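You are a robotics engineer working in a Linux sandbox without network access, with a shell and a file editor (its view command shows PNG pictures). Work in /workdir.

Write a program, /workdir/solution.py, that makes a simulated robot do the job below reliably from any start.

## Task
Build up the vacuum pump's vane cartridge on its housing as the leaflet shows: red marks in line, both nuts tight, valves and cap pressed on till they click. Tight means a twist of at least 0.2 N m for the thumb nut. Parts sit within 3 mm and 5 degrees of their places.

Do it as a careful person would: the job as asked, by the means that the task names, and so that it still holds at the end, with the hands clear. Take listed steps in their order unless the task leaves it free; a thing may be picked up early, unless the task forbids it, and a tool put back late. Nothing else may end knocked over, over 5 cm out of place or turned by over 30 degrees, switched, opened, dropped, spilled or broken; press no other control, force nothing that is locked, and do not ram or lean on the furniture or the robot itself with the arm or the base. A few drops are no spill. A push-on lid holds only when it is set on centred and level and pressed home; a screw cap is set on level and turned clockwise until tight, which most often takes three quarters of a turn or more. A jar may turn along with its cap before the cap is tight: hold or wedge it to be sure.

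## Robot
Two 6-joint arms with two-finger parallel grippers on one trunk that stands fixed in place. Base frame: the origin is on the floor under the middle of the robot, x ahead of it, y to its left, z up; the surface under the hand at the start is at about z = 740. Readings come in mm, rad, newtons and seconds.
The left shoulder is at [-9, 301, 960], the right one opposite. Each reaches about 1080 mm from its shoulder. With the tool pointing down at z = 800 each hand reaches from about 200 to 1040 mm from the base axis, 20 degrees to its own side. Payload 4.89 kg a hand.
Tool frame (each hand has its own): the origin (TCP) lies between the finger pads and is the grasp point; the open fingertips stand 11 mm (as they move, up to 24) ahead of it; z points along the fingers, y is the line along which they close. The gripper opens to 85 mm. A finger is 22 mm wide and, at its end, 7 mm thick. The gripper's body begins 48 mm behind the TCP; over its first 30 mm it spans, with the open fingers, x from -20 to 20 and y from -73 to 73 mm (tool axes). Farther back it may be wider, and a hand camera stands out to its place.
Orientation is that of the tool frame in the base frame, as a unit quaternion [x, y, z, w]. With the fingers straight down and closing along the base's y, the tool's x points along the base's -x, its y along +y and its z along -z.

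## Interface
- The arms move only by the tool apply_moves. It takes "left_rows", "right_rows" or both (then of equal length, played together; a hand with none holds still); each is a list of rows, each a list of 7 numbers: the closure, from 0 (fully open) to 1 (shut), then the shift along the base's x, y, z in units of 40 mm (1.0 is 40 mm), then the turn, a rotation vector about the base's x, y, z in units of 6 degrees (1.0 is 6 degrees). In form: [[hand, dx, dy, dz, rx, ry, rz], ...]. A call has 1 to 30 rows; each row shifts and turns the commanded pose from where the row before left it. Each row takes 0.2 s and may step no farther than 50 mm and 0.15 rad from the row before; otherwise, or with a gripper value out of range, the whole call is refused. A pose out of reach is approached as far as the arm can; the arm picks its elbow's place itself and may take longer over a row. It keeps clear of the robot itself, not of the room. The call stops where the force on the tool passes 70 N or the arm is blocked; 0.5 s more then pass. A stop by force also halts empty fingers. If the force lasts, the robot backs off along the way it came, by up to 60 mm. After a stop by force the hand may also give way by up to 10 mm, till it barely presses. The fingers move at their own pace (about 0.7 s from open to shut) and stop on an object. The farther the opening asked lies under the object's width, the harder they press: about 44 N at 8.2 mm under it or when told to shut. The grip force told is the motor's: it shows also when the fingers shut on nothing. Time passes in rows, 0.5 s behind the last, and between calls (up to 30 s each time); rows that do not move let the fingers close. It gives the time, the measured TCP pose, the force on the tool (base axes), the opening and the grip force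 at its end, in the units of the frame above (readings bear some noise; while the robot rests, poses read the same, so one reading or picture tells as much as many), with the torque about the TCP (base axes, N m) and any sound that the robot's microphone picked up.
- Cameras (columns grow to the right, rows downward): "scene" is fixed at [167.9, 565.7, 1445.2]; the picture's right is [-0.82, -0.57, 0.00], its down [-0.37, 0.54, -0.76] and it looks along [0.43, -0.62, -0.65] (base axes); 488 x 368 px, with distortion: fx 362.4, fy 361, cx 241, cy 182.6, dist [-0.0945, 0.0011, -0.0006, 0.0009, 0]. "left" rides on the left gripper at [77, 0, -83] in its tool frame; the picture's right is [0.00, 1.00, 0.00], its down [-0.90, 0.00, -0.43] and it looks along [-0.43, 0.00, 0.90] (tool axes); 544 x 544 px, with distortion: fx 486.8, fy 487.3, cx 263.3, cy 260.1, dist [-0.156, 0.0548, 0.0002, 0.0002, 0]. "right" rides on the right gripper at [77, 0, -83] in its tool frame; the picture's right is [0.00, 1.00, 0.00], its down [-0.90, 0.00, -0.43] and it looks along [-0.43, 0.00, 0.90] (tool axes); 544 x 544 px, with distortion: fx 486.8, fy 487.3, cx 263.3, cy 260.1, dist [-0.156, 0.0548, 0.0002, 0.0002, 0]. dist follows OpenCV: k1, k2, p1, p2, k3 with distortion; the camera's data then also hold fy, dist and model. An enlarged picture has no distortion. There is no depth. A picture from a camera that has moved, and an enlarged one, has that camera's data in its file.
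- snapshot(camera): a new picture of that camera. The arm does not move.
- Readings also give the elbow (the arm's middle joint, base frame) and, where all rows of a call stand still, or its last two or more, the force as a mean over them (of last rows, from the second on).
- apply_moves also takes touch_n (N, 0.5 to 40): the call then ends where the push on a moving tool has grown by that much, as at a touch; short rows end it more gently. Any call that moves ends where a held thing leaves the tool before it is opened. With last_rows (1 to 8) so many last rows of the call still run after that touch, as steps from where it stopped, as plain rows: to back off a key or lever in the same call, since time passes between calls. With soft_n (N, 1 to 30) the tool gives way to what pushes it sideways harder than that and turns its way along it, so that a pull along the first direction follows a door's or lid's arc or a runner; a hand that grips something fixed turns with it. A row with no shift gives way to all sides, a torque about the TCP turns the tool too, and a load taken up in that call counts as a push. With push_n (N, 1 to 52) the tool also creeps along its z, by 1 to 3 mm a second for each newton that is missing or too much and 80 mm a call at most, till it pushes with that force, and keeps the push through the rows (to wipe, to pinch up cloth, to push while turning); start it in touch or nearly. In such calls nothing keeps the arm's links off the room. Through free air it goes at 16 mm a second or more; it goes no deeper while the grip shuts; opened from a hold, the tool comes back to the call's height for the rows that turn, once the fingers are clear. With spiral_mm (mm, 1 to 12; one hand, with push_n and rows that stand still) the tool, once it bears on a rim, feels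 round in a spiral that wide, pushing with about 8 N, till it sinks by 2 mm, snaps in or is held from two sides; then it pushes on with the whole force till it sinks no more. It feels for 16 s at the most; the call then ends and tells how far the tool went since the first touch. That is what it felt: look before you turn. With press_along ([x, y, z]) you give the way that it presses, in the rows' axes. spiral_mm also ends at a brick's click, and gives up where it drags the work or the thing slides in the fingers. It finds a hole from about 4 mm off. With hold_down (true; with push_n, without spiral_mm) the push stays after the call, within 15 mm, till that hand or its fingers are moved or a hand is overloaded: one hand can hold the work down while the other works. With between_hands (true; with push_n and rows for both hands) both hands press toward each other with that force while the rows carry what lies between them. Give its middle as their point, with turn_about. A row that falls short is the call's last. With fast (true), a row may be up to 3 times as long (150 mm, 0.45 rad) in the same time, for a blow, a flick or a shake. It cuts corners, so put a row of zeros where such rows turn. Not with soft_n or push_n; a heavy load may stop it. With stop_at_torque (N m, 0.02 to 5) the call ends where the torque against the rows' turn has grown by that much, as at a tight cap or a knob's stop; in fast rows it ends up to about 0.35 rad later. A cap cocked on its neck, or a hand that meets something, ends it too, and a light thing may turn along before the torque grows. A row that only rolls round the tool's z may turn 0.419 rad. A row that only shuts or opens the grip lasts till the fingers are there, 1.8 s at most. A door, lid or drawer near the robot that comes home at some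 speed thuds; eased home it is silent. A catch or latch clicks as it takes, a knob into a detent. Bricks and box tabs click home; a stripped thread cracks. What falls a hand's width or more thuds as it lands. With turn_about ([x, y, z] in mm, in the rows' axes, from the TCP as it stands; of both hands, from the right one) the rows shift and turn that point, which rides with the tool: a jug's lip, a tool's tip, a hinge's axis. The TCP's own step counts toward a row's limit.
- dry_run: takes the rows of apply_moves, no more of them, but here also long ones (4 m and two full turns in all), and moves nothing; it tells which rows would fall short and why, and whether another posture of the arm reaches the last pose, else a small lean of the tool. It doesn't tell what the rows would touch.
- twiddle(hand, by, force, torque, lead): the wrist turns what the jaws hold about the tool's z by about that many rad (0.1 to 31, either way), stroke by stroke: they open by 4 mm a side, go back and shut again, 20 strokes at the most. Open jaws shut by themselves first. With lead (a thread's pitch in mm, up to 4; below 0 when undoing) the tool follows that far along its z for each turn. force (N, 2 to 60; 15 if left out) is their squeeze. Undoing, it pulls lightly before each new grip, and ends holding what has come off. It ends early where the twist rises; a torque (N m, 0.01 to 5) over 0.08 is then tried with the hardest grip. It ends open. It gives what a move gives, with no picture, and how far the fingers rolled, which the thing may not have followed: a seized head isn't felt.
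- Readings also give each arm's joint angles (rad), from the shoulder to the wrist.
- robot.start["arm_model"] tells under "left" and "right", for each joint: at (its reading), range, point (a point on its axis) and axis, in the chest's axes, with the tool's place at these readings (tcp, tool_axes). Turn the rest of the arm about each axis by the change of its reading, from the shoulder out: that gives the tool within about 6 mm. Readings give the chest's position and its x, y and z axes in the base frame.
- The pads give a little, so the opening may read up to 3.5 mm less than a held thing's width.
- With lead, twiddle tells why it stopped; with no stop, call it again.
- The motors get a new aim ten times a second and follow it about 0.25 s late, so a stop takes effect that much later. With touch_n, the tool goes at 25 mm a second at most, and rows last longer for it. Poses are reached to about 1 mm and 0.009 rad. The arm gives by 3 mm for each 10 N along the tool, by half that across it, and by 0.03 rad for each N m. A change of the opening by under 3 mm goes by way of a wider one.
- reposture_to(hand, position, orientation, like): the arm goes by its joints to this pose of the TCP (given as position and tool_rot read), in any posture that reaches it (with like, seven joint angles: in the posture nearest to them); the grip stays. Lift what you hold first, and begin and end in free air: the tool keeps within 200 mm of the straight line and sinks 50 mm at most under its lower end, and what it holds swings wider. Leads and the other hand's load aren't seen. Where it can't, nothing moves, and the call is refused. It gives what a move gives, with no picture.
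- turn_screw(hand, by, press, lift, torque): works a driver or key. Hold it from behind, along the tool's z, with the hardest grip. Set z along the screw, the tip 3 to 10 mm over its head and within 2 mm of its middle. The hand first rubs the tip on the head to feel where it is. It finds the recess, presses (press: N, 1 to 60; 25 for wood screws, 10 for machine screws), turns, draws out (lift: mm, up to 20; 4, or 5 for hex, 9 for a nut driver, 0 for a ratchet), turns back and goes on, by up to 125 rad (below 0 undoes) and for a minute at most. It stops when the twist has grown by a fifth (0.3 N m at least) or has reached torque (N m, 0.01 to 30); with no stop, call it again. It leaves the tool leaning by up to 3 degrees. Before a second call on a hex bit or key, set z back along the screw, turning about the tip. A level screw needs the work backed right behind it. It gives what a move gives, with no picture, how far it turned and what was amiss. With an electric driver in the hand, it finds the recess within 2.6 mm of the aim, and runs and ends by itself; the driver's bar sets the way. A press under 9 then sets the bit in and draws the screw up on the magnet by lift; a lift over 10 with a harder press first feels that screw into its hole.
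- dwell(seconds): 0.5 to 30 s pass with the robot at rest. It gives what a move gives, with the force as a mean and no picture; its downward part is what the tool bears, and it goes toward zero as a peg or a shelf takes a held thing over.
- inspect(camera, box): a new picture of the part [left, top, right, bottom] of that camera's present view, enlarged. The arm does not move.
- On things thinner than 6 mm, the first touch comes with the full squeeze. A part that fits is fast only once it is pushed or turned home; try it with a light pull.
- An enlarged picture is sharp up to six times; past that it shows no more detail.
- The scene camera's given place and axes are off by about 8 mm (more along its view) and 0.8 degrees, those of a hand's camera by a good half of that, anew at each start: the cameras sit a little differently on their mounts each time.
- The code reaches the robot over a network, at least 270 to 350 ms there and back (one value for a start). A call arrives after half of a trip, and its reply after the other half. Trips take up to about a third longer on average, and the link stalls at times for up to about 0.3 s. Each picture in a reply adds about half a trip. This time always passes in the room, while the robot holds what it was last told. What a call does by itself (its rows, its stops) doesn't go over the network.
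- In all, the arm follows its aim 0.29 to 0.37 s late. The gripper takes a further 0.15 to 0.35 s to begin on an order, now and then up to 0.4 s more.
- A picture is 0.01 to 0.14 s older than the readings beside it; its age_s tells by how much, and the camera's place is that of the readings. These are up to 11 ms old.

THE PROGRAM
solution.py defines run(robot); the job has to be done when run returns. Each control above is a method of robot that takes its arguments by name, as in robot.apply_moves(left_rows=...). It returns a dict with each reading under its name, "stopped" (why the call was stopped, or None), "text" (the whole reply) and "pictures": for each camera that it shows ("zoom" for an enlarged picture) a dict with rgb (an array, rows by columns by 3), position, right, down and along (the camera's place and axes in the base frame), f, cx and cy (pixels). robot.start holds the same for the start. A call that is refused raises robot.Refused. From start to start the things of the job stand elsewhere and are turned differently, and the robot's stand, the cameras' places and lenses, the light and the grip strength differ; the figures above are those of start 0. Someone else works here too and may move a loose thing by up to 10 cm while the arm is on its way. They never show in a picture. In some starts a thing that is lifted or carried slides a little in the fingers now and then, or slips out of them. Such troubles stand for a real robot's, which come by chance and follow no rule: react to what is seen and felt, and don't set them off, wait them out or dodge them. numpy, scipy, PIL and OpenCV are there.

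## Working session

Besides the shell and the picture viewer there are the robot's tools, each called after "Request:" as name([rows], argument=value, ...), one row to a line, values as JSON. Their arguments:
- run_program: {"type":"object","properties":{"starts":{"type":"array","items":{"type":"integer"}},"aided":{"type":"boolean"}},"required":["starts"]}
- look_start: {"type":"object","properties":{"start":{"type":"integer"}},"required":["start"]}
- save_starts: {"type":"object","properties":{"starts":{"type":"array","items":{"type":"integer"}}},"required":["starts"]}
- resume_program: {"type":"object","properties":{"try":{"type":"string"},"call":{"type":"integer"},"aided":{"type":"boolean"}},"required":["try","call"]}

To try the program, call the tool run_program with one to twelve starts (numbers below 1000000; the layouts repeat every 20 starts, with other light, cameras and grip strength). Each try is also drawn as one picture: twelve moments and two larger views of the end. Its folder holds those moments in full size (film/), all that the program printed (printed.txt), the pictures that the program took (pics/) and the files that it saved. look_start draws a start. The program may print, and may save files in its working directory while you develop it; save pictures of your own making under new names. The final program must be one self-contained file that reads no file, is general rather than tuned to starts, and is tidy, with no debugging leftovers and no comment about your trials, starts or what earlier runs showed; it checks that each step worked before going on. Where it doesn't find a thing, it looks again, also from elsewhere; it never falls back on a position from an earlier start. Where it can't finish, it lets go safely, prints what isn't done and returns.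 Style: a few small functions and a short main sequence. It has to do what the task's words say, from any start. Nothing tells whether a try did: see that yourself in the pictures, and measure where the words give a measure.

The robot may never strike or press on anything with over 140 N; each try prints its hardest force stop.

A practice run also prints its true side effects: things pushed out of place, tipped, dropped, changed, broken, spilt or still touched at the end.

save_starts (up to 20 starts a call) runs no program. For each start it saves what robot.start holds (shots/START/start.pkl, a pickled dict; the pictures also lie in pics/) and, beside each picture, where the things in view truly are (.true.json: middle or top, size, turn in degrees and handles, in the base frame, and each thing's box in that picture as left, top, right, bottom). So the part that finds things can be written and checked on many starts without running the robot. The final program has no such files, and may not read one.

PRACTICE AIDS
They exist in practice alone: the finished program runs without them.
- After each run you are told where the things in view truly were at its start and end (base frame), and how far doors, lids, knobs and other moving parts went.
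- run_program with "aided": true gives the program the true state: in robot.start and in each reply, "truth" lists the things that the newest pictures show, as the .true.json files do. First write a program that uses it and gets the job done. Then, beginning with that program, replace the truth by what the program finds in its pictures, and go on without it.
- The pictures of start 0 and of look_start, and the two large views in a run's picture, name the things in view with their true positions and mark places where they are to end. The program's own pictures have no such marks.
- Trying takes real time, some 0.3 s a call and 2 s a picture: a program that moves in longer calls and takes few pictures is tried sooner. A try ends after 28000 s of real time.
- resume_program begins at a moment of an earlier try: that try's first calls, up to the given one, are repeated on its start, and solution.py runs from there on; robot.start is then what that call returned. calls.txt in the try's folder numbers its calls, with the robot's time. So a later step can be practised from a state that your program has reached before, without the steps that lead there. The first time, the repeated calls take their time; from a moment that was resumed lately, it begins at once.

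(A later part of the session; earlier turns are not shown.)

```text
truly, at the start (base frame, mm): shaft seal middle [835.0, 160.0, 744.0], turned -50.0 degrees; tall rotor middle [512.0, 6.0, 752.0], turned 94.0 degrees; tall stator middle [690.0, -124.0, 752.0], turned -85.0 degrees; tall vane middle [828.0, -206.0, 764.0], turned -90.0 degrees; tall vane middle [828.0, -242.0, 764.0], turned -90.0 degrees; short rotor middle [695.0, 106.0, 748.0], turned -3.0 degrees; short stator middle [650.0, 262.0, 748.0], turned -102.0 degrees; short vane middle [614.0, -256.0, 748.0], turned -157.0 degrees; short vane middle [943.0, -333.0, 748.0], turned 56.0 degrees; middle plate middle [924.0, 240.0, 745.0], turned 125.0 degrees; end cover middle [528.0, -96.0, 749.0], turned 179.0 degrees; spacer collar middle [609.0, -197.0, 745.0], turned -145.0 degrees; dowel pin middle [864.0, -296.0, 794.0], turned -90.0 degrees; spacer collar middle [622.0, -274.0, 745.0], turned 69.0 degrees; thumb nut middle [687.0, -362.0, 747.0], turned 101.0 degrees; exhaust valve middle [788.0, -258.0, 746.0], turned -165.0 degrees
truly, at the end (base frame, mm): tall stator middle [816.0, -60.0, 792.0], turned -90.0 degrees; short stator middle [816.0, -60.0, 822.0], turned -91.0 degrees; middle plate middle [816.0, -60.0, 809.0], turned -90.0 degrees; end cover middle [816.0, -60.0, 839.0], turned -91.0 degrees; dowel pin middle [795.0, -34.0, 810.0], turned -88.0 degrees; spacer collar middle [815.0, -97.0, 847.0], turned -144.0 degrees; dowel pin middle [795.0, -86.0, 810.0], turned -80.0 degrees; spacer collar middle [816.0, -23.0, 847.0], turned 68.0 degrees; thumb nut middle [816.0, -97.0, 859.0], turned 68.0 degrees; exhaust valve middle [835.0, -43.0, 848.0], turned -165.0 degrees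; thumb nut middle [816.0, -23.0, 859.0], turned -81.0 degrees; exhaust valve middle [835.0, -77.0, 848.0], turned -105.0 degrees; bearing cap middle [816.0, -60.0, 848.0], turned 177.0 degrees; spreader disc middle [676.0, 400.0, 745.0], turned -90.0 degrees; brass strainer middle [676.0, 495.0, 745.0], turned -90.0 degrees
1178s pressed 22 869.60 True 
c414 1186s check bearing cap True [-0.39  0.01  0.41] 0.00 0.93 [v39]
c414 1186s rotor [-0.22 -0.03] -1.12 
c414 1186s == step 18 exhaust valve 
c416 1190s plan (7, 7, 7, 12) [ 787.02 -258.07  739.12] -0.00 right plain direct 
c418 1194s look exhaust valve 12 right [ 787.02 -258.07  739.12] [0.67 0.05 0.  ] 0.93 [v40]
c422 1200s gripped 13.70 free 0 room 5.14 grip [ 7.   0.  30.2] 0 27.00 slip [-0.12 -0.3   0.19] 
c425 1207s off by [-0.04  0.41  0.7 ] [ 0.23 -0.    0.23] 
c426 1209s lowered 1.10 
c427 1211s   ! apply_moves  [('heard', 'snap')] 
c427 1211s pressed 22 871.30 True 
c431 1217s check exhaust valve True [-0.11  0.2   0.11] 0.00 0.93 [v41]
c431 1217s rotor [-0.22 -0.03] -1.12 
c431 1217s == step 19 exhaust valve 
c433 1225s plan (7, 7, 7, 12) [ 793.51 -184.17  739.12] -0.00 right plain direct 
c435 1229s look exhaust valve 12 right [ 793.51 -184.17  739.12] [-0.27  0.47  0.  ] 0.92 [v42]
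c439 1235s gripped 13.80 free 0 room 6.00 grip [ 7.  -0.  30.2] 0 27.00 slip [ 0.23  0.1  -0.81] 
c444 1247s off by [ 0.24 -0.4   0.39] [-0.   -0.11  0.11] 
c445 1248s lowered 5.90 
c446 1255s wiggled [-0.02 -0.18  2.  ] [-0.   -0.11  0.11] 
c447 1257s   ! apply_moves  [('heard', 'snap')] 
c447 1257s pressed 22 870.50 True 
c451 1264s check exhaust valve True [ 0.15  0.06 -0.01] 0.00 0.93 [v43]
c451 1264s rotor [-0.22 -0.03] -1.12 
c452 1269s cpu 23.69 
............................................................................................................................................................................................................................................................................................................................................................................................................................................................................................................................................................................................................................................................................................................................................................................................................................................................................................................................................................................................................................................................................................................................................

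start 214: the program ran to its end; ended at 1153 s after 399 calls; force stops 0; side effects: none; picture: runs/023_start214/film.png
truly, at the start (base frame, mm): shaft seal middle [602.0, -333.0, 744.0], turned 58.0 degrees; tall rotor middle [680.0, 61.0, 752.0], turned 68.0 degrees; tall stator middle [574.0, 27.0, 752.0], turned 11.0 degrees; tall vane middle [728.0, -306.0, 764.0], turned -90.0 degrees; tall vane middle [728.0, -342.0, 764.0], turned -90.0 degrees; short rotor middle [742.0, 58.0, 748.0], turned 110.0 degrees; short stator middle [722.0, -37.0, 748.0], turned 92.0 degrees; short vane middle [594.0, -282.0, 748.0], turned -15.0 degrees; short vane middle [639.0, -111.0, 748.0], turned 104.0 degrees; middle plate middle [730.0, 158.0, 745.0], turned 37.0 degrees; end cover middle [504.0, -85.0, 749.0], turned 163.0 degrees; spacer collar middle [548.0, -395.0, 745.0], turned -176.0 degrees; dowel pin middle [764.0, -396.0, 794.0], turned -90.0 degrees; spacer collar middle [551.0, -310.0, 745.0], turned 84.0 degrees; thumb nut middle [624.0, -402.0, 747.0], turned 11.0 degrees; exhaust valve middle [566.0, -158.0, 746.0], turned 142.0 degrees
truly, at the end (base frame, mm): tall stator middle [716.0, -159.0, 792.0], turned -90.0 degrees; short rotor middle [716.0, -160.0, 822.0], turned 90.0 degrees; short stator middle [716.0, -160.0, 822.0], turned -90.0 degrees; middle plate middle [716.0, -160.0, 809.0], turned -90.0 degrees; end cover middle [716.0, -160.0, 839.0], turned -90.0 degrees; dowel pin middle [695.0, -134.0, 810.0], turned -79.0 degrees; spacer collar middle [716.0, -123.0, 847.0], turned -165.0 degrees; dowel pin middle [695.0, -186.0, 810.0], turned -70.0 degrees; spacer collar middle [716.0, -197.0, 847.0], turned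 93.0 degrees; thumb nut middle [716.0, -123.0, 859.0], turned -3.0 degrees; exhaust valve middle [735.0, -177.0, 848.0], turned 136.0 degrees; thumb nut middle [716.0, -197.0, 859.0], turned -12.0 degrees; exhaust valve middle [735.0, -143.0, 848.0], turned -51.0 degrees; bearing cap middle [716.0, -160.0, 848.0], turned -124.0 degrees; brass strainer middle [576.0, 395.0, 745.0], turned -90.0 degrees; spreader disc middle [576.0, 300.0, 745.0], turned -90.0 degrees
owered 1.30 
c360 1072s   ! apply_moves  [('heard', 'snap')] 
c360 1072s pressed 22 869.10 True 
c364 1081s check bearing cap True [-0.1   0.2   0.37] 0.00 0.94 [v38]
c364 1081s rotor [0.14 0.04] -0.64 
c364 1081s == step 18 exhaust valve 
c366 1087s plan (7, 7, 7, 12) [ 692.74 -238.86  739.45] -0.00 right plain direct 
c368 1092s look exhaust valve 12 right [ 692.74 -238.86  739.45] [ 0.36 -0.45  0.  ] 0.96 [v39]
c373 1101s gripped 13.30 free 10 room 2.88 grip [ 7.  -0.  30.2] 0 27.00 slip [ 0.29  0.45 -0.85] 
c376 1109s off by [-0.14  0.41  0.15] [-0.13 -0.34  0.12] 
c377 1111s lowered 0.30 
c378 1113s   ! apply_moves  [('heard', 'snap')] 
c378 1113s pressed 22 870.20 True 
c382 1119s check exhaust valve True [-0.14  0.13 -0.  ] 0.00 0.93 [v40]
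c382 1119s rotor [0.14 0.04] -0.64 
c382 1119s == step 19 exhaust valve 
c384 1123s plan (7, 7, 7, 12) [ 566.05 -158.08  739.45] -0.00 right plain direct 
c386 1126s look exhaust valve 12 right [ 566.05 -158.08  739.45] [0.27 0.27 0.  ] 0.86 [v41]
c389 1131s gripped 13.40 free 0 room 6.00 grip [ 7.  -0.  30.2] 0 27.00 slip [-0.05 -0.35 -0.85] 
c392 1138s off by [-0.18 -0.6   0.11] [0.11 0.12 0.09] 
c393 1140s lowered -0.10 
c394 1142s   ! apply_moves  [('heard', 'snap')] 
c394 1142s pressed 22 869.30 True 
c398 1149s check exhaust valve True [-0.18  0.01  0.43] 0.00 0.85 [v42]
c398 1149s rotor [0.14 0.04] -0.64 
c399 1153s cpu 32.38 
............................................................................................................................................................................................................................................................................................................................................................................................................................................................................................................................................................................................................................................................................................................................................................................................................................................................................................................................................................................................................................................................................................................................................

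start 215: the program ran to its end; ended at 1680 s after 617 calls; force stops 0; side effects: none; picture: runs/023_start215/film.png
truly, at the start (base frame, mm): shaft seal middle [765.0, 15.0, 744.0], turned -20.0 degrees; tall rotor middle [614.0, 44.0, 752.0], turned 30.0 degrees; tall stator middle [696.0, 305.0, 752.0], turned 106.0 degrees; tall vane middle [828.0, -206.0, 764.0], turned -90.0 degrees; tall vane middle [828.0, -242.0, 764.0], turned -90.0 degrees; short rotor middle [516.0, 121.0, 748.0], turned 133.0 degrees; short stator middle [741.0, 175.0, 748.0], turned -38.0 degrees; short vane middle [762.0, -40.0, 748.0], turned -95.0 degrees; short vane middle [902.0, -366.0, 748.0], turned -77.0 degrees; middle plate middle [858.0, 61.0, 745.0], turned -78.0 degrees; end cover middle [646.0, -59.0, 749.0], turned -162.0 degrees; dowel pin middle [864.0, -224.0, 794.0], turned -90.0 degrees; spacer collar middle [958.0, -324.0, 745.0], turned 30.0 degrees; dowel pin middle [864.0, -296.0, 794.0], turned -90.0 degrees; spacer collar middle [724.0, -213.0, 745.0], turned 174.0 degrees; thumb nut middle [784.0, -371.0, 747.0], turned -28.0 degrees
truly, at the end (base frame, mm): tall stator middle [816.0, -59.0, 792.0], turned -90.0 degrees; short stator middle [816.0, -59.0, 822.0], turned -90.0 degrees; middle plate middle [816.0, -59.0, 809.0], turned -90.0 degrees; end cover middle [816.0, -60.0, 839.0], turned -90.0 degrees; dowel pin middle [795.0, -34.0, 810.0], turned -70.0 degrees; spacer collar middle [817.0, -97.0, 847.0], turned 10.0 degrees; dowel pin middle [795.0, -85.0, 810.0], turned -80.0 degrees; spacer collar middle [815.0, -23.0, 847.0], turned 173.0 degrees; thumb nut middle [816.0, -23.0, 859.0], turned -40.0 degrees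; exhaust valve middle [835.0, -43.0, 848.0], turned 114.0 degrees; thumb nut middle [816.0, -97.0, 859.0], turned 159.0 degrees; exhaust valve middle [835.0, -77.0, 848.0], turned -145.0 degrees; bearing cap middle [816.0, -60.0, 848.0], turned -153.0 degrees; spreader disc middle [676.0, 400.0, 745.0], turned -90.0 degrees; brass strainer middle [676.0, 495.0, 745.0], turned -90.0 degrees
]
c579 1584s search exhaust valve [((7, 7, 7, 12), array([887., -74., 740.]), 0.76)] [] [v99]
c585 1599s postures [(18, 0.49, 9), (100, 0.77, 0), (-11, 0.31, 11)] 
c585 1599s colour [1.0, 1.0, 1.0] 1.00 
c585 1599s examined exhaust valve [887.5  -73.5  745.75] 8 14 [887.53 -73.96 746.75] 0 0.97 [e585] T:[]
c585 1599s plan (6.0, 7, 0.5, 14) [887.53 -73.96 739.75] -93.50 right None None 
c585 1599s drag exhaust valve [887.53 -73.96 739.75] [887.53 -73.96 777.67] [ 5.09 44.71  0.  ] 
c590 1618s dragged [  2.37  44.56 -10.87] 
c593 1621s search exhaust valve [((7, 7, 7, 12), array([889., -62., 740.]), 0.91)] [] [v100]
c600 1636s postures [(103, 0.97, 0), (11, 0.43, 21), (73, 0.61, 0)] 
c600 1636s colour [1.0, 0.79, 1.0] 1.00 
c600 1636s examined exhaust valve [889.37 -61.91 745.75] 8 12 [889.05 -61.85 745.75] 0 1.17 [e600] T:[]
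c600 1636s plan (7, 7, 7, 12) [889.05 -61.85 739.75] 56.46 right plain direct 
c602 1644s look exhaust valve 12 right [889.05 -61.85 739.75] [-0.03 -0.34  0.  ] 0.91 [v101]
c607 1653s gripped 13.90 free 20 room 2.20 grip [ 7.  -0.  30.2] 0 27.00 slip [-0.27  0.37  0.85] 
c610 1664s off by [0.02 0.2  0.81] [0.22 0.12 0.04] 
c611 1666s lowered 0.80 
c612 1668s   ! apply_moves  [('heard', 'snap')] 
c612 1668s pressed 22 872.40 True 
c616 1675s check exhaust valve True [0.28 0.09 0.08] 0.00 0.93 [v102]
c616 1675s rotor [-0.23 -0.04] 0.60 
c617 1680s cpu 98.41 
............................................................................................................................................................................................................................................................................................................................................................................................................................................................................................................................................................................................................................................................................................................................................................................................................................................................................................................................................................................................................................................................................................................................................

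start 216: the program ran to its end; ended at 1262 s after 437 calls; force stops 0; side effects: none; picture: runs/023_start216/film.png
truly, at the start (base frame, mm): shaft seal middle [596.0, -225.0, 744.0], turned -13.0 degrees; tall rotor middle [776.0, 226.0, 752.0], turned 18.0 degrees; tall stator middle [690.0, -123.0, 752.0], turned -69.0 degrees; tall vane middle [828.0, -206.0, 764.0], turned -90.0 degrees; tall vane middle [828.0, -242.0, 764.0], turned -90.0 degrees; short rotor middle [571.0, 30.0, 748.0], turned -85.0 degrees; short stator middle [660.0, 133.0, 748.0], turned -118.0 degrees; short vane middle [662.0, -222.0, 748.0], turned 155.0 degrees; short vane middle [898.0, -128.0, 748.0], turned 6.0 degrees; middle plate middle [779.0, 65.0, 745.0], turned 77.0 degrees; end cover middle [559.0, -98.0, 749.0], turned -124.0 degrees; dowel pin middle [864.0, -224.0, 794.0], turned -90.0 degrees; spacer collar middle [675.0, -260.0, 745.0], turned -167.0 degrees; dowel pin middle [864.0, -296.0, 794.0], turned -90.0 degrees; spacer collar middle [929.0, -355.0, 745.0], turned 162.0 degrees; thumb nut middle [646.0, 44.0, 747.0], turned 140.0 degrees
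truly, at the end (base frame, mm): tall stator middle [816.0, -60.0, 792.0], turned -90.0 degrees; short stator middle [816.0, -60.0, 822.0], turned -90.0 degrees; middle plate middle [816.0, -60.0, 809.0], turned -90.0 degrees; end cover middle [816.0, -60.0, 839.0], turned -90.0 degrees; dowel pin middle [796.0, -34.0, 810.0], turned -70.0 degrees; spacer collar middle [816.0, -23.0, 847.0], turned -158.0 degrees; dowel pin middle [796.0, -86.0, 810.0], turned -80.0 degrees; spacer collar middle [816.0, -97.0, 847.0], turned 168.0 degrees; thumb nut middle [816.0, -97.0, 859.0], turned 93.0 degrees; exhaust valve middle [835.0, -43.0, 848.0], turned 163.0 degrees; thumb nut middle [816.0, -23.0, 859.0], turned -130.0 degrees; exhaust valve middle [835.0, -77.0, 848.0], turned 112.0 degrees; bearing cap middle [816.0, -60.0, 848.0], turned 73.0 degrees; spreader disc middle [676.0, 400.0, 745.0], turned -90.0 degrees; brass strainer middle [676.0, 495.0, 745.0], turned -90.0 degrees
wered 1.30 
c396 1176s   ! apply_moves  [('heard', 'snap')] 
c396 1176s pressed 22 869.80 True 
c400 1184s check bearing cap True [ 0.4  -0.43  0.3 ] 0.00 0.92 [v42]
c400 1184s rotor [ 0.3  -0.06] 0.08 
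c400 1184s == step 18 exhaust valve 
c402 1189s plan (7, 7, 7, 12) [ 606.96 -413.96  739.68] -0.00 right plain direct 
c404 1193s look exhaust valve 12 right [ 606.96 -413.96  739.68] [0.33 0.12 0.  ] 0.97 [v43]
c407 1198s gripped 13.50 free 0 room 6.00 grip [ 7.   0.  30.2] 0 27.00 slip [-0.17  0.02 -0.38] 
c413 1211s off by [-0.41 -0.62  0.04] [ 0.24  0.33 -0.18] 
c414 1213s lowered 1.00 
c415 1215s   ! apply_moves  [('heard', 'snap')] 
c415 1215s pressed 22 870.90 True 
c419 1222s check exhaust valve True [ 0.25 -0.11 -0.24] 0.00 0.95 [v44]
c419 1222s rotor [ 0.3  -0.06] 0.08 
c419 1222s == step 19 exhaust valve 
c421 1227s plan (7, 7, 7, 12) [ 859.79 -397.15  739.68] -0.00 right plain direct 
c423 1231s look exhaust valve 12 right [ 859.79 -397.15  739.68] [0.49 0.2  0.  ] 0.95 [v45]
c427 1238s gripped 13.40 free 0 room 6.00 grip [ 7.   0.  30.2] 0 27.00 slip [ 0.09 -0.11  0.02] 
c430 1246s off by [ 0.21  0.09 -0.58] [-0.23  0.1   0.02] 
c431 1248s lowered 0.70 
c432 1250s   ! apply_moves  [('heard', 'snap')] 
c432 1250s pressed 22 871.30 True 
c436 1257s check exhaust valve True [ 0.58 -0.2  -0.35] 0.00 0.93 [v46]
c436 1257s rotor [ 0.3  -0.06] 0.08 
c437 1262s cpu 25.50 
............................................................................................................................................................................................................................................................................................................................................................................................................................................................................................................................................................................................................................................................................................................................................................................................................................................................................................................................................................................................................................................................................................................................................

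start 217: the program ran to its end; ended at 1287 s after 451 calls; force stops 0; side effects: none; picture: runs/023_start217/film.png
truly, at the start (base frame, mm): shaft seal middle [517.0, -179.0, 744.0], turned -140.0 degrees; tall rotor middle [588.0, 203.0, 752.0], turned 68.0 degrees; tall stator middle [556.0, 107.0, 752.0], turned 118.0 degrees; tall vane middle [728.0, -206.0, 764.0], turned -90.0 degrees; tall vane middle [728.0, -242.0, 764.0], turned -90.0 degrees; short rotor middle [733.0, 271.0, 748.0], turned 142.0 degrees; short stator middle [655.0, 77.0, 748.0], turned 86.0 degrees; short vane middle [728.0, -136.0, 748.0], turned -73.0 degrees; short vane middle [625.0, -211.0, 748.0], turned -25.0 degrees; middle plate middle [924.0, 216.0, 745.0], turned 3.0 degrees; end cover middle [578.0, -46.0, 749.0], turned 94.0 degrees; dowel pin middle [764.0, -224.0, 794.0], turned -90.0 degrees; spacer collar middle [665.0, -282.0, 745.0], turned 45.0 degrees; dowel pin middle [764.0, -296.0, 794.0], turned -90.0 degrees; spacer collar middle [602.0, -294.0, 745.0], turned -131.0 degrees; thumb nut middle [375.0, -295.0, 747.0], turned 64.0 degrees
truly, at the end (base frame, mm): tall stator middle [716.0, -60.0, 792.0], turned -90.0 degrees; short rotor middle [716.0, -59.0, 822.0], turned 90.0 degrees; short stator middle [716.0, -59.0, 822.0], turned -90.0 degrees; middle plate middle [716.0, -60.0, 809.0], turned -90.0 degrees; end cover middle [716.0, -59.0, 839.0], turned -90.0 degrees; dowel pin middle [696.0, -34.0, 810.0], turned -69.0 degrees; spacer collar middle [715.0, -23.0, 847.0], turned 58.0 degrees; dowel pin middle [696.0, -86.0, 810.0], turned -80.0 degrees; spacer collar middle [716.0, -97.0, 847.0], turned -120.0 degrees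; thumb nut middle [716.0, -97.0, 859.0], turned 50.0 degrees; exhaust valve middle [735.0, -42.0, 848.0], turned 26.0 degrees; thumb nut middle [716.0, -23.0, 859.0], turned -81.0 degrees; exhaust valve middle [735.0, -76.0, 848.0], turned 26.0 degrees; bearing cap middle [716.0, -59.0, 848.0], turned -68.0 degrees; spreader disc middle [576.0, 400.0, 745.0], turned -90.0 degrees; brass strainer middle [576.0, 495.0, 745.0], turned -90.0 degrees
 == step 18 exhaust valve 
c413 1209s plan (7, 7, 7, 12) [511.05 -78.75 739.38] -0.00 right plain direct 
c415 1212s look exhaust valve 12 right [511.05 -78.75 739.38] [0.08 0.75 0.  ] 0.93 [v45]
c421 1221s gripped 14.00 free 0 room 6.00 grip [ 7.   0.  30.2] 0 27.00 slip [-0.41  0.45 -0.87] 
c424 1228s off by [-0.25 -0.43  0.67] [-0.11 -0.23 -0.04] 
c425 1230s lowered 0.50 
c426 1232s   ! apply_moves  [('heard', 'snap')] 
c426 1232s pressed 22 870.00 True 
c430 1238s check exhaust valve True [-0.36  0.14 -0.01] 0.00 0.92 [v46]
c430 1238s rotor [-0.03  0.02] -0.20 
c430 1238s == step 19 exhaust valve 
c436 1252s postures [(116, 0.97, 0), (8, 0.38, 0), (87, 0.63, 0)] 
c436 1252s colour [1.0, 1.0, 1.0] 1.00 
c436 1252s examined exhaust valve [ 798.93 -250.61  745.38] 8 12 [ 800.29 -249.87  745.38] 0 1.17 [e436] T:[]
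c436 1252s plan (7, 7, 7, 12) [ 800.29 -249.87  739.38] 34.76 right plain direct 
c438 1260s look exhaust valve 12 right [ 800.29 -249.87  739.38] [0.11 0.24 0.  ] 0.99 [v47]
c441 1265s gripped 13.90 free 0 room 6.00 grip [ 7.  -0.  30.2] 0 27.00 slip [-0.29  0.25  0.42] 
c444 1272s off by [-0.22 -0.54  0.27] [-0.11 -0.23  0.08] 
c445 1274s lowered 1.00 
c446 1276s   ! apply_moves  [('heard', 'snap')] 
c446 1276s pressed 22 872.10 True 
c450 1282s check exhaust valve True [-0.2   0.16  0.  ] 0.00 0.86 [v48]
c450 1282s rotor [-0.03  0.02] -0.20 
c451 1287s cpu 32.90 
............................................................................................................................................................................................................................................................................................................................................................................................................................................................................................................................................................................................................................................................................................................................................................................................................................................................................................................................................................................................................................................................................................................................................

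start 218: the program ran to its end; ended at 1976 s after 916 calls; force stops 0; side effects: none; picture: runs/023_start218/film.png
truly, at the start (base frame, mm): shaft seal middle [578.0, -449.0, 744.0], turned 147.0 degrees; tall rotor middle [683.0, 130.0, 752.0], turned 30.0 degrees; tall stator middle [750.0, 41.0, 752.0], turned 171.0 degrees; tall vane middle [728.0, -256.0, 764.0], turned -90.0 degrees; tall vane middle [728.0, -292.0, 764.0], turned -90.0 degrees; short rotor middle [555.0, 134.0, 748.0], turned 113.0 degrees; short stator middle [483.0, -75.0, 748.0], turned -99.0 degrees; short vane middle [517.0, -194.0, 748.0], turned 174.0 degrees; short vane middle [682.0, -119.0, 760.0], turned -63.0 degrees; middle plate middle [786.0, 277.0, 745.0], turned 7.0 degrees; end cover middle [384.0, -22.0, 749.0], turned 91.0 degrees; dowel pin middle [764.0, -274.0, 794.0], turned -90.0 degrees; spacer collar middle [569.0, -266.0, 745.0], turned 137.0 degrees; dowel pin middle [764.0, -346.0, 794.0], turned -90.0 degrees; spacer collar middle [780.0, -183.0, 745.0], turned -118.0 degrees; thumb nut middle [424.0, -231.0, 747.0], turned 51.0 degrees
truly, at the end (base frame, mm): tall stator middle [716.0, -110.0, 792.0], turned -90.0 degrees; short rotor middle [716.0, -110.0, 822.0], turned 89.0 degrees; short stator middle [716.0, -110.0, 822.0], turned -90.0 degrees; short vane middle [716.0, -95.0, 822.0], turned 91.0 degrees; short vane middle [666.0, -118.0, 748.0], turned -73.0 degrees; middle plate middle [716.0, -110.0, 809.0], turned -90.0 degrees; end cover middle [384.0, -22.0, 749.0], turned 91.0 degrees; dowel pin middle [764.0, -274.0, 794.0], turned -90.0 degrees; spacer collar middle [569.0, -266.0, 745.0], turned 137.0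 degrees; dowel pin middle [764.0, -346.0, 794.0], turned -90.0 degrees; spacer collar middle [780.0, -183.0, 745.0], turned -118.0 degrees; thumb nut middle [424.0, -231.0, 747.0], turned 51.0 degrees; exhaust valve middle [684.0, -226.0, 746.0], turned -117.0 degrees; thumb nut middle [861.0, -404.0, 747.0], turned -4.0 degrees; exhaust valve middle [694.0, -269.0, 746.0], turned 88.0 degrees; bearing cap middle [791.0, -76.0, 746.0], turned 144.0 degrees
 85.10 
c884 1916s check short vane False [-0.67  0.22  0.41] 0.06 0.80 [v229]
c884 1916s slot -0.97 -0.03 
c884 1916s slot -0.92 -0.03 
c886 1919s search short vane [] [] [v230]
c887 1919s search short vane [] [v231]
c889 1923s search short vane [] [] [v232]
c890 1923s search short vane [] [v233]
c892 1928s search short vane [] [[704.0, -179.0, 745.0]] [v234]
c894 1928s search short vane [] [v235]
c896 1936s search short vane [] [] [v236]
c897 1936s search short vane [] [v237]
c898 1936s search short vane [] [v238]
c900 1942s search short vane [] [] [v239]
c901 1942s search short vane [] [v240]
c903 1948s search short vane [] [[745.0, -179.0, 745.0]] [v241]
c905 1948s search short vane [] [v242]
c907 1956s search short vane [] [] [v243]
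c908 1956s search short vane [] [v244]
c909 1956s search short vane [((7.8, 6.25, 0.5, 3.9), array([ 678., -153.,  752.]), 0.62)] [v245]
c915 1969s postures [(-5, 0.41, 11), (3, 0.4, 24), (2, 0.42, 0), (-15, 0.3, 18), (-8, 0.4, 1)] 
c915 1969s colour [0.67, 0.33, 0.25] 0.00 
c915 1969s examined short vane [ 678.2  -152.86  753.84] 8 3.90 [ 679.5  -154.43  755.15] 24 0.00 [e915] T:[]
the short vane is no longer there
Stopped, as the short vane could not be set in its place. Not done: short vane, end cover, dowel pin, dowel pin, spacer collar, spacer collar, thumb nut, thumb nut, bearing cap, exhaust valve, exhaust valve.
c916 1976s cpu 262.29 
............................................................................................................................................................................................................................................................................................................................................................................................................................................................................................................................................................................................................................................................................................................................................................................................................................................................................................................................................................................................................................................................................................................................................

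start 224: the program ran to its end; ended at 1308 s after 474 calls; force stops 0; side effects: none; picture: runs/023_start224/film.png
truly, at the start (base frame, mm): shaft seal middle [606.0, -104.0, 744.0], turned -81.0 degrees; tall rotor middle [726.0, 73.0, 752.0], turned -25.0 degrees; tall stator middle [972.0, 263.0, 752.0], turned 142.0 degrees; tall vane middle [828.0, -206.0, 764.0], turned -90.0 degrees; tall vane middle [828.0, -242.0, 764.0], turned -90.0 degrees; short rotor middle [772.0, 167.0, 748.0], turned -142.0 degrees; short stator middle [578.0, 75.0, 748.0], turned -176.0 degrees; short vane middle [765.0, -126.0, 748.0], turned 140.0 degrees; short vane middle [667.0, -4.0, 748.0], turned -62.0 degrees; middle plate middle [769.0, -201.0, 745.0], turned 87.0 degrees; end cover middle [533.0, -332.0, 749.0], turned -126.0 degrees; dowel pin middle [864.0, -224.0, 794.0], turned -90.0 degrees; spacer collar middle [756.0, -355.0, 745.0], turned 11.0 degrees; dowel pin middle [864.0, -296.0, 794.0], turned -90.0 degrees; spacer collar middle [781.0, -458.0, 745.0], turned -30.0 degrees; thumb nut middle [898.0, -180.0, 747.0], turned 150.0 degrees
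truly, at the end (base frame, mm): tall stator middle [816.0, -60.0, 792.0], turned -90.0 degrees; short rotor middle [816.0, -60.0, 822.0], turned -90.0 degrees; short stator middle [816.0, -60.0, 822.0], turned -90.0 degrees; middle plate middle [816.0, -60.0, 809.0], turned -90.0 degrees; end cover middle [816.0, -60.0, 839.0], turned -90.0 degrees; dowel pin middle [796.0, -34.0, 810.0], turned -70.0 degrees; spacer collar middle [816.0, -97.0, 847.0], turned 27.0 degrees; dowel pin middle [796.0, -86.0, 810.0], turned -80.0 degrees; spacer collar middle [816.0, -23.0, 847.0], turned 23.0 degrees; thumb nut middle [816.0, -97.0, 859.0], turned 139.0 degrees; exhaust valve middle [835.0, -43.0, 848.0], turned 84.0 degrees; thumb nut middle [816.0, -23.0, 859.0], turned 166.0 degrees; exhaust valve middle [835.0, -77.0, 848.0], turned -160.0 degrees; bearing cap middle [816.0, -60.0, 848.0], turned -27.0 degrees; spreader disc middle [676.0, 400.0, 745.0], turned -90.0 degrees
433 1230s lowered 1.00 
c434 1232s   ! apply_moves  [('heard', 'snap')] 
c434 1232s pressed 22 868.00 True 
c438 1240s check bearing cap True [ 0.37 -0.16  0.17] 0.00 0.93 [v45]
c438 1240s rotor [ 0.12 -0.04] -0.23 
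c438 1240s == step 18 exhaust valve 
c440 1244s plan (7, 7, 7, 12) [ 675.07 -210.94  739.67] -0.00 right plain direct 
c442 1247s look exhaust valve 12 right [ 675.07 -210.94  739.67] [0.45 0.5  0.  ] 0.98 [v46]
c445 1252s gripped 14.10 free 0 room 6.00 grip [ 7.   0.  30.2] 0 27.00 slip [0.63 0.08 0.43] 
c450 1261s off by [0.32 0.24 0.68] [ 0.   -0.11 -0.47] 
c451 1263s lowered 0.80 
c452 1265s   ! apply_moves  [('heard', 'snap')] 
c452 1265s pressed 22 871.90 True 
c456 1272s check exhaust valve True [ 0.28  0.08 -0.1 ] 0.00 0.93 [v47]
c456 1272s rotor [ 0.12 -0.04] -0.23 
c456 1272s == step 19 exhaust valve 
c458 1276s plan (7, 7, 7, 12) [691.59 -72.42 739.67] -0.00 right plain direct 
c460 1280s look exhaust valve 12 right [691.59 -72.42 739.67] [0.65 0.12 0.  ] 0.88 [v48]
c464 1286s gripped 13.60 free 0 room 6.00 grip [ 7.  -0.  30.2] 0 27.00 slip [-0.31  0.64  0.02] 
c467 1293s off by [-0.52  0.35  0.19] [ 0.12 -0.11  0.04] 
c468 1294s lowered 0.70 
c469 1296s   ! apply_moves  [('heard', 'snap')] 
c469 1296s pressed 22 867.20 True 
c473 1302s check exhaust valve True [0.29 0.15 0.17] 0.00 0.92 [v49]
c473 1302s rotor [ 0.12 -0.04] -0.23 
c474 1308s cpu 38.12 
............................................................................................................................................................................................................................................................................................................................................................................................................................................................................................................................................................................................................................................................................................................................................................................................................................................................................................................................................................................................................................................................................................................................................
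```

```bash
cd /workdir && ls && wc -l src/*.py && cat build.sh && ls runs | tail -15
```

```text
build.sh
dev
pics
runs
shots
solution.py
src
start0
   334 src/a_shapes.py
   480 src/b_vision.py
   244 src/c_bench.py
   148 src/d_arm.py
   215 src/e_plan.py
   543 src/f_job.py
  1964 total
#!/bin/sh
cd /workdir; cat src/*.py > solution.py
if [ "$1" = final ]; then sed -i -E '/^ *(say|checkpoint)\(/d' solution.py; else cat dev/debug.py >> solution.py; fi
[ "$1" = drop ] && cat dev/harness.py >> solution.py
python3 -c "exec(open('solution.py').read())"
022_start191
022_start193
022_start199
023_start1016
023_start201
023_start203
023_start204
023_start209
023_start212
023_start214
023_start215
023_start216
023_start217
023_start218
023_start224
```

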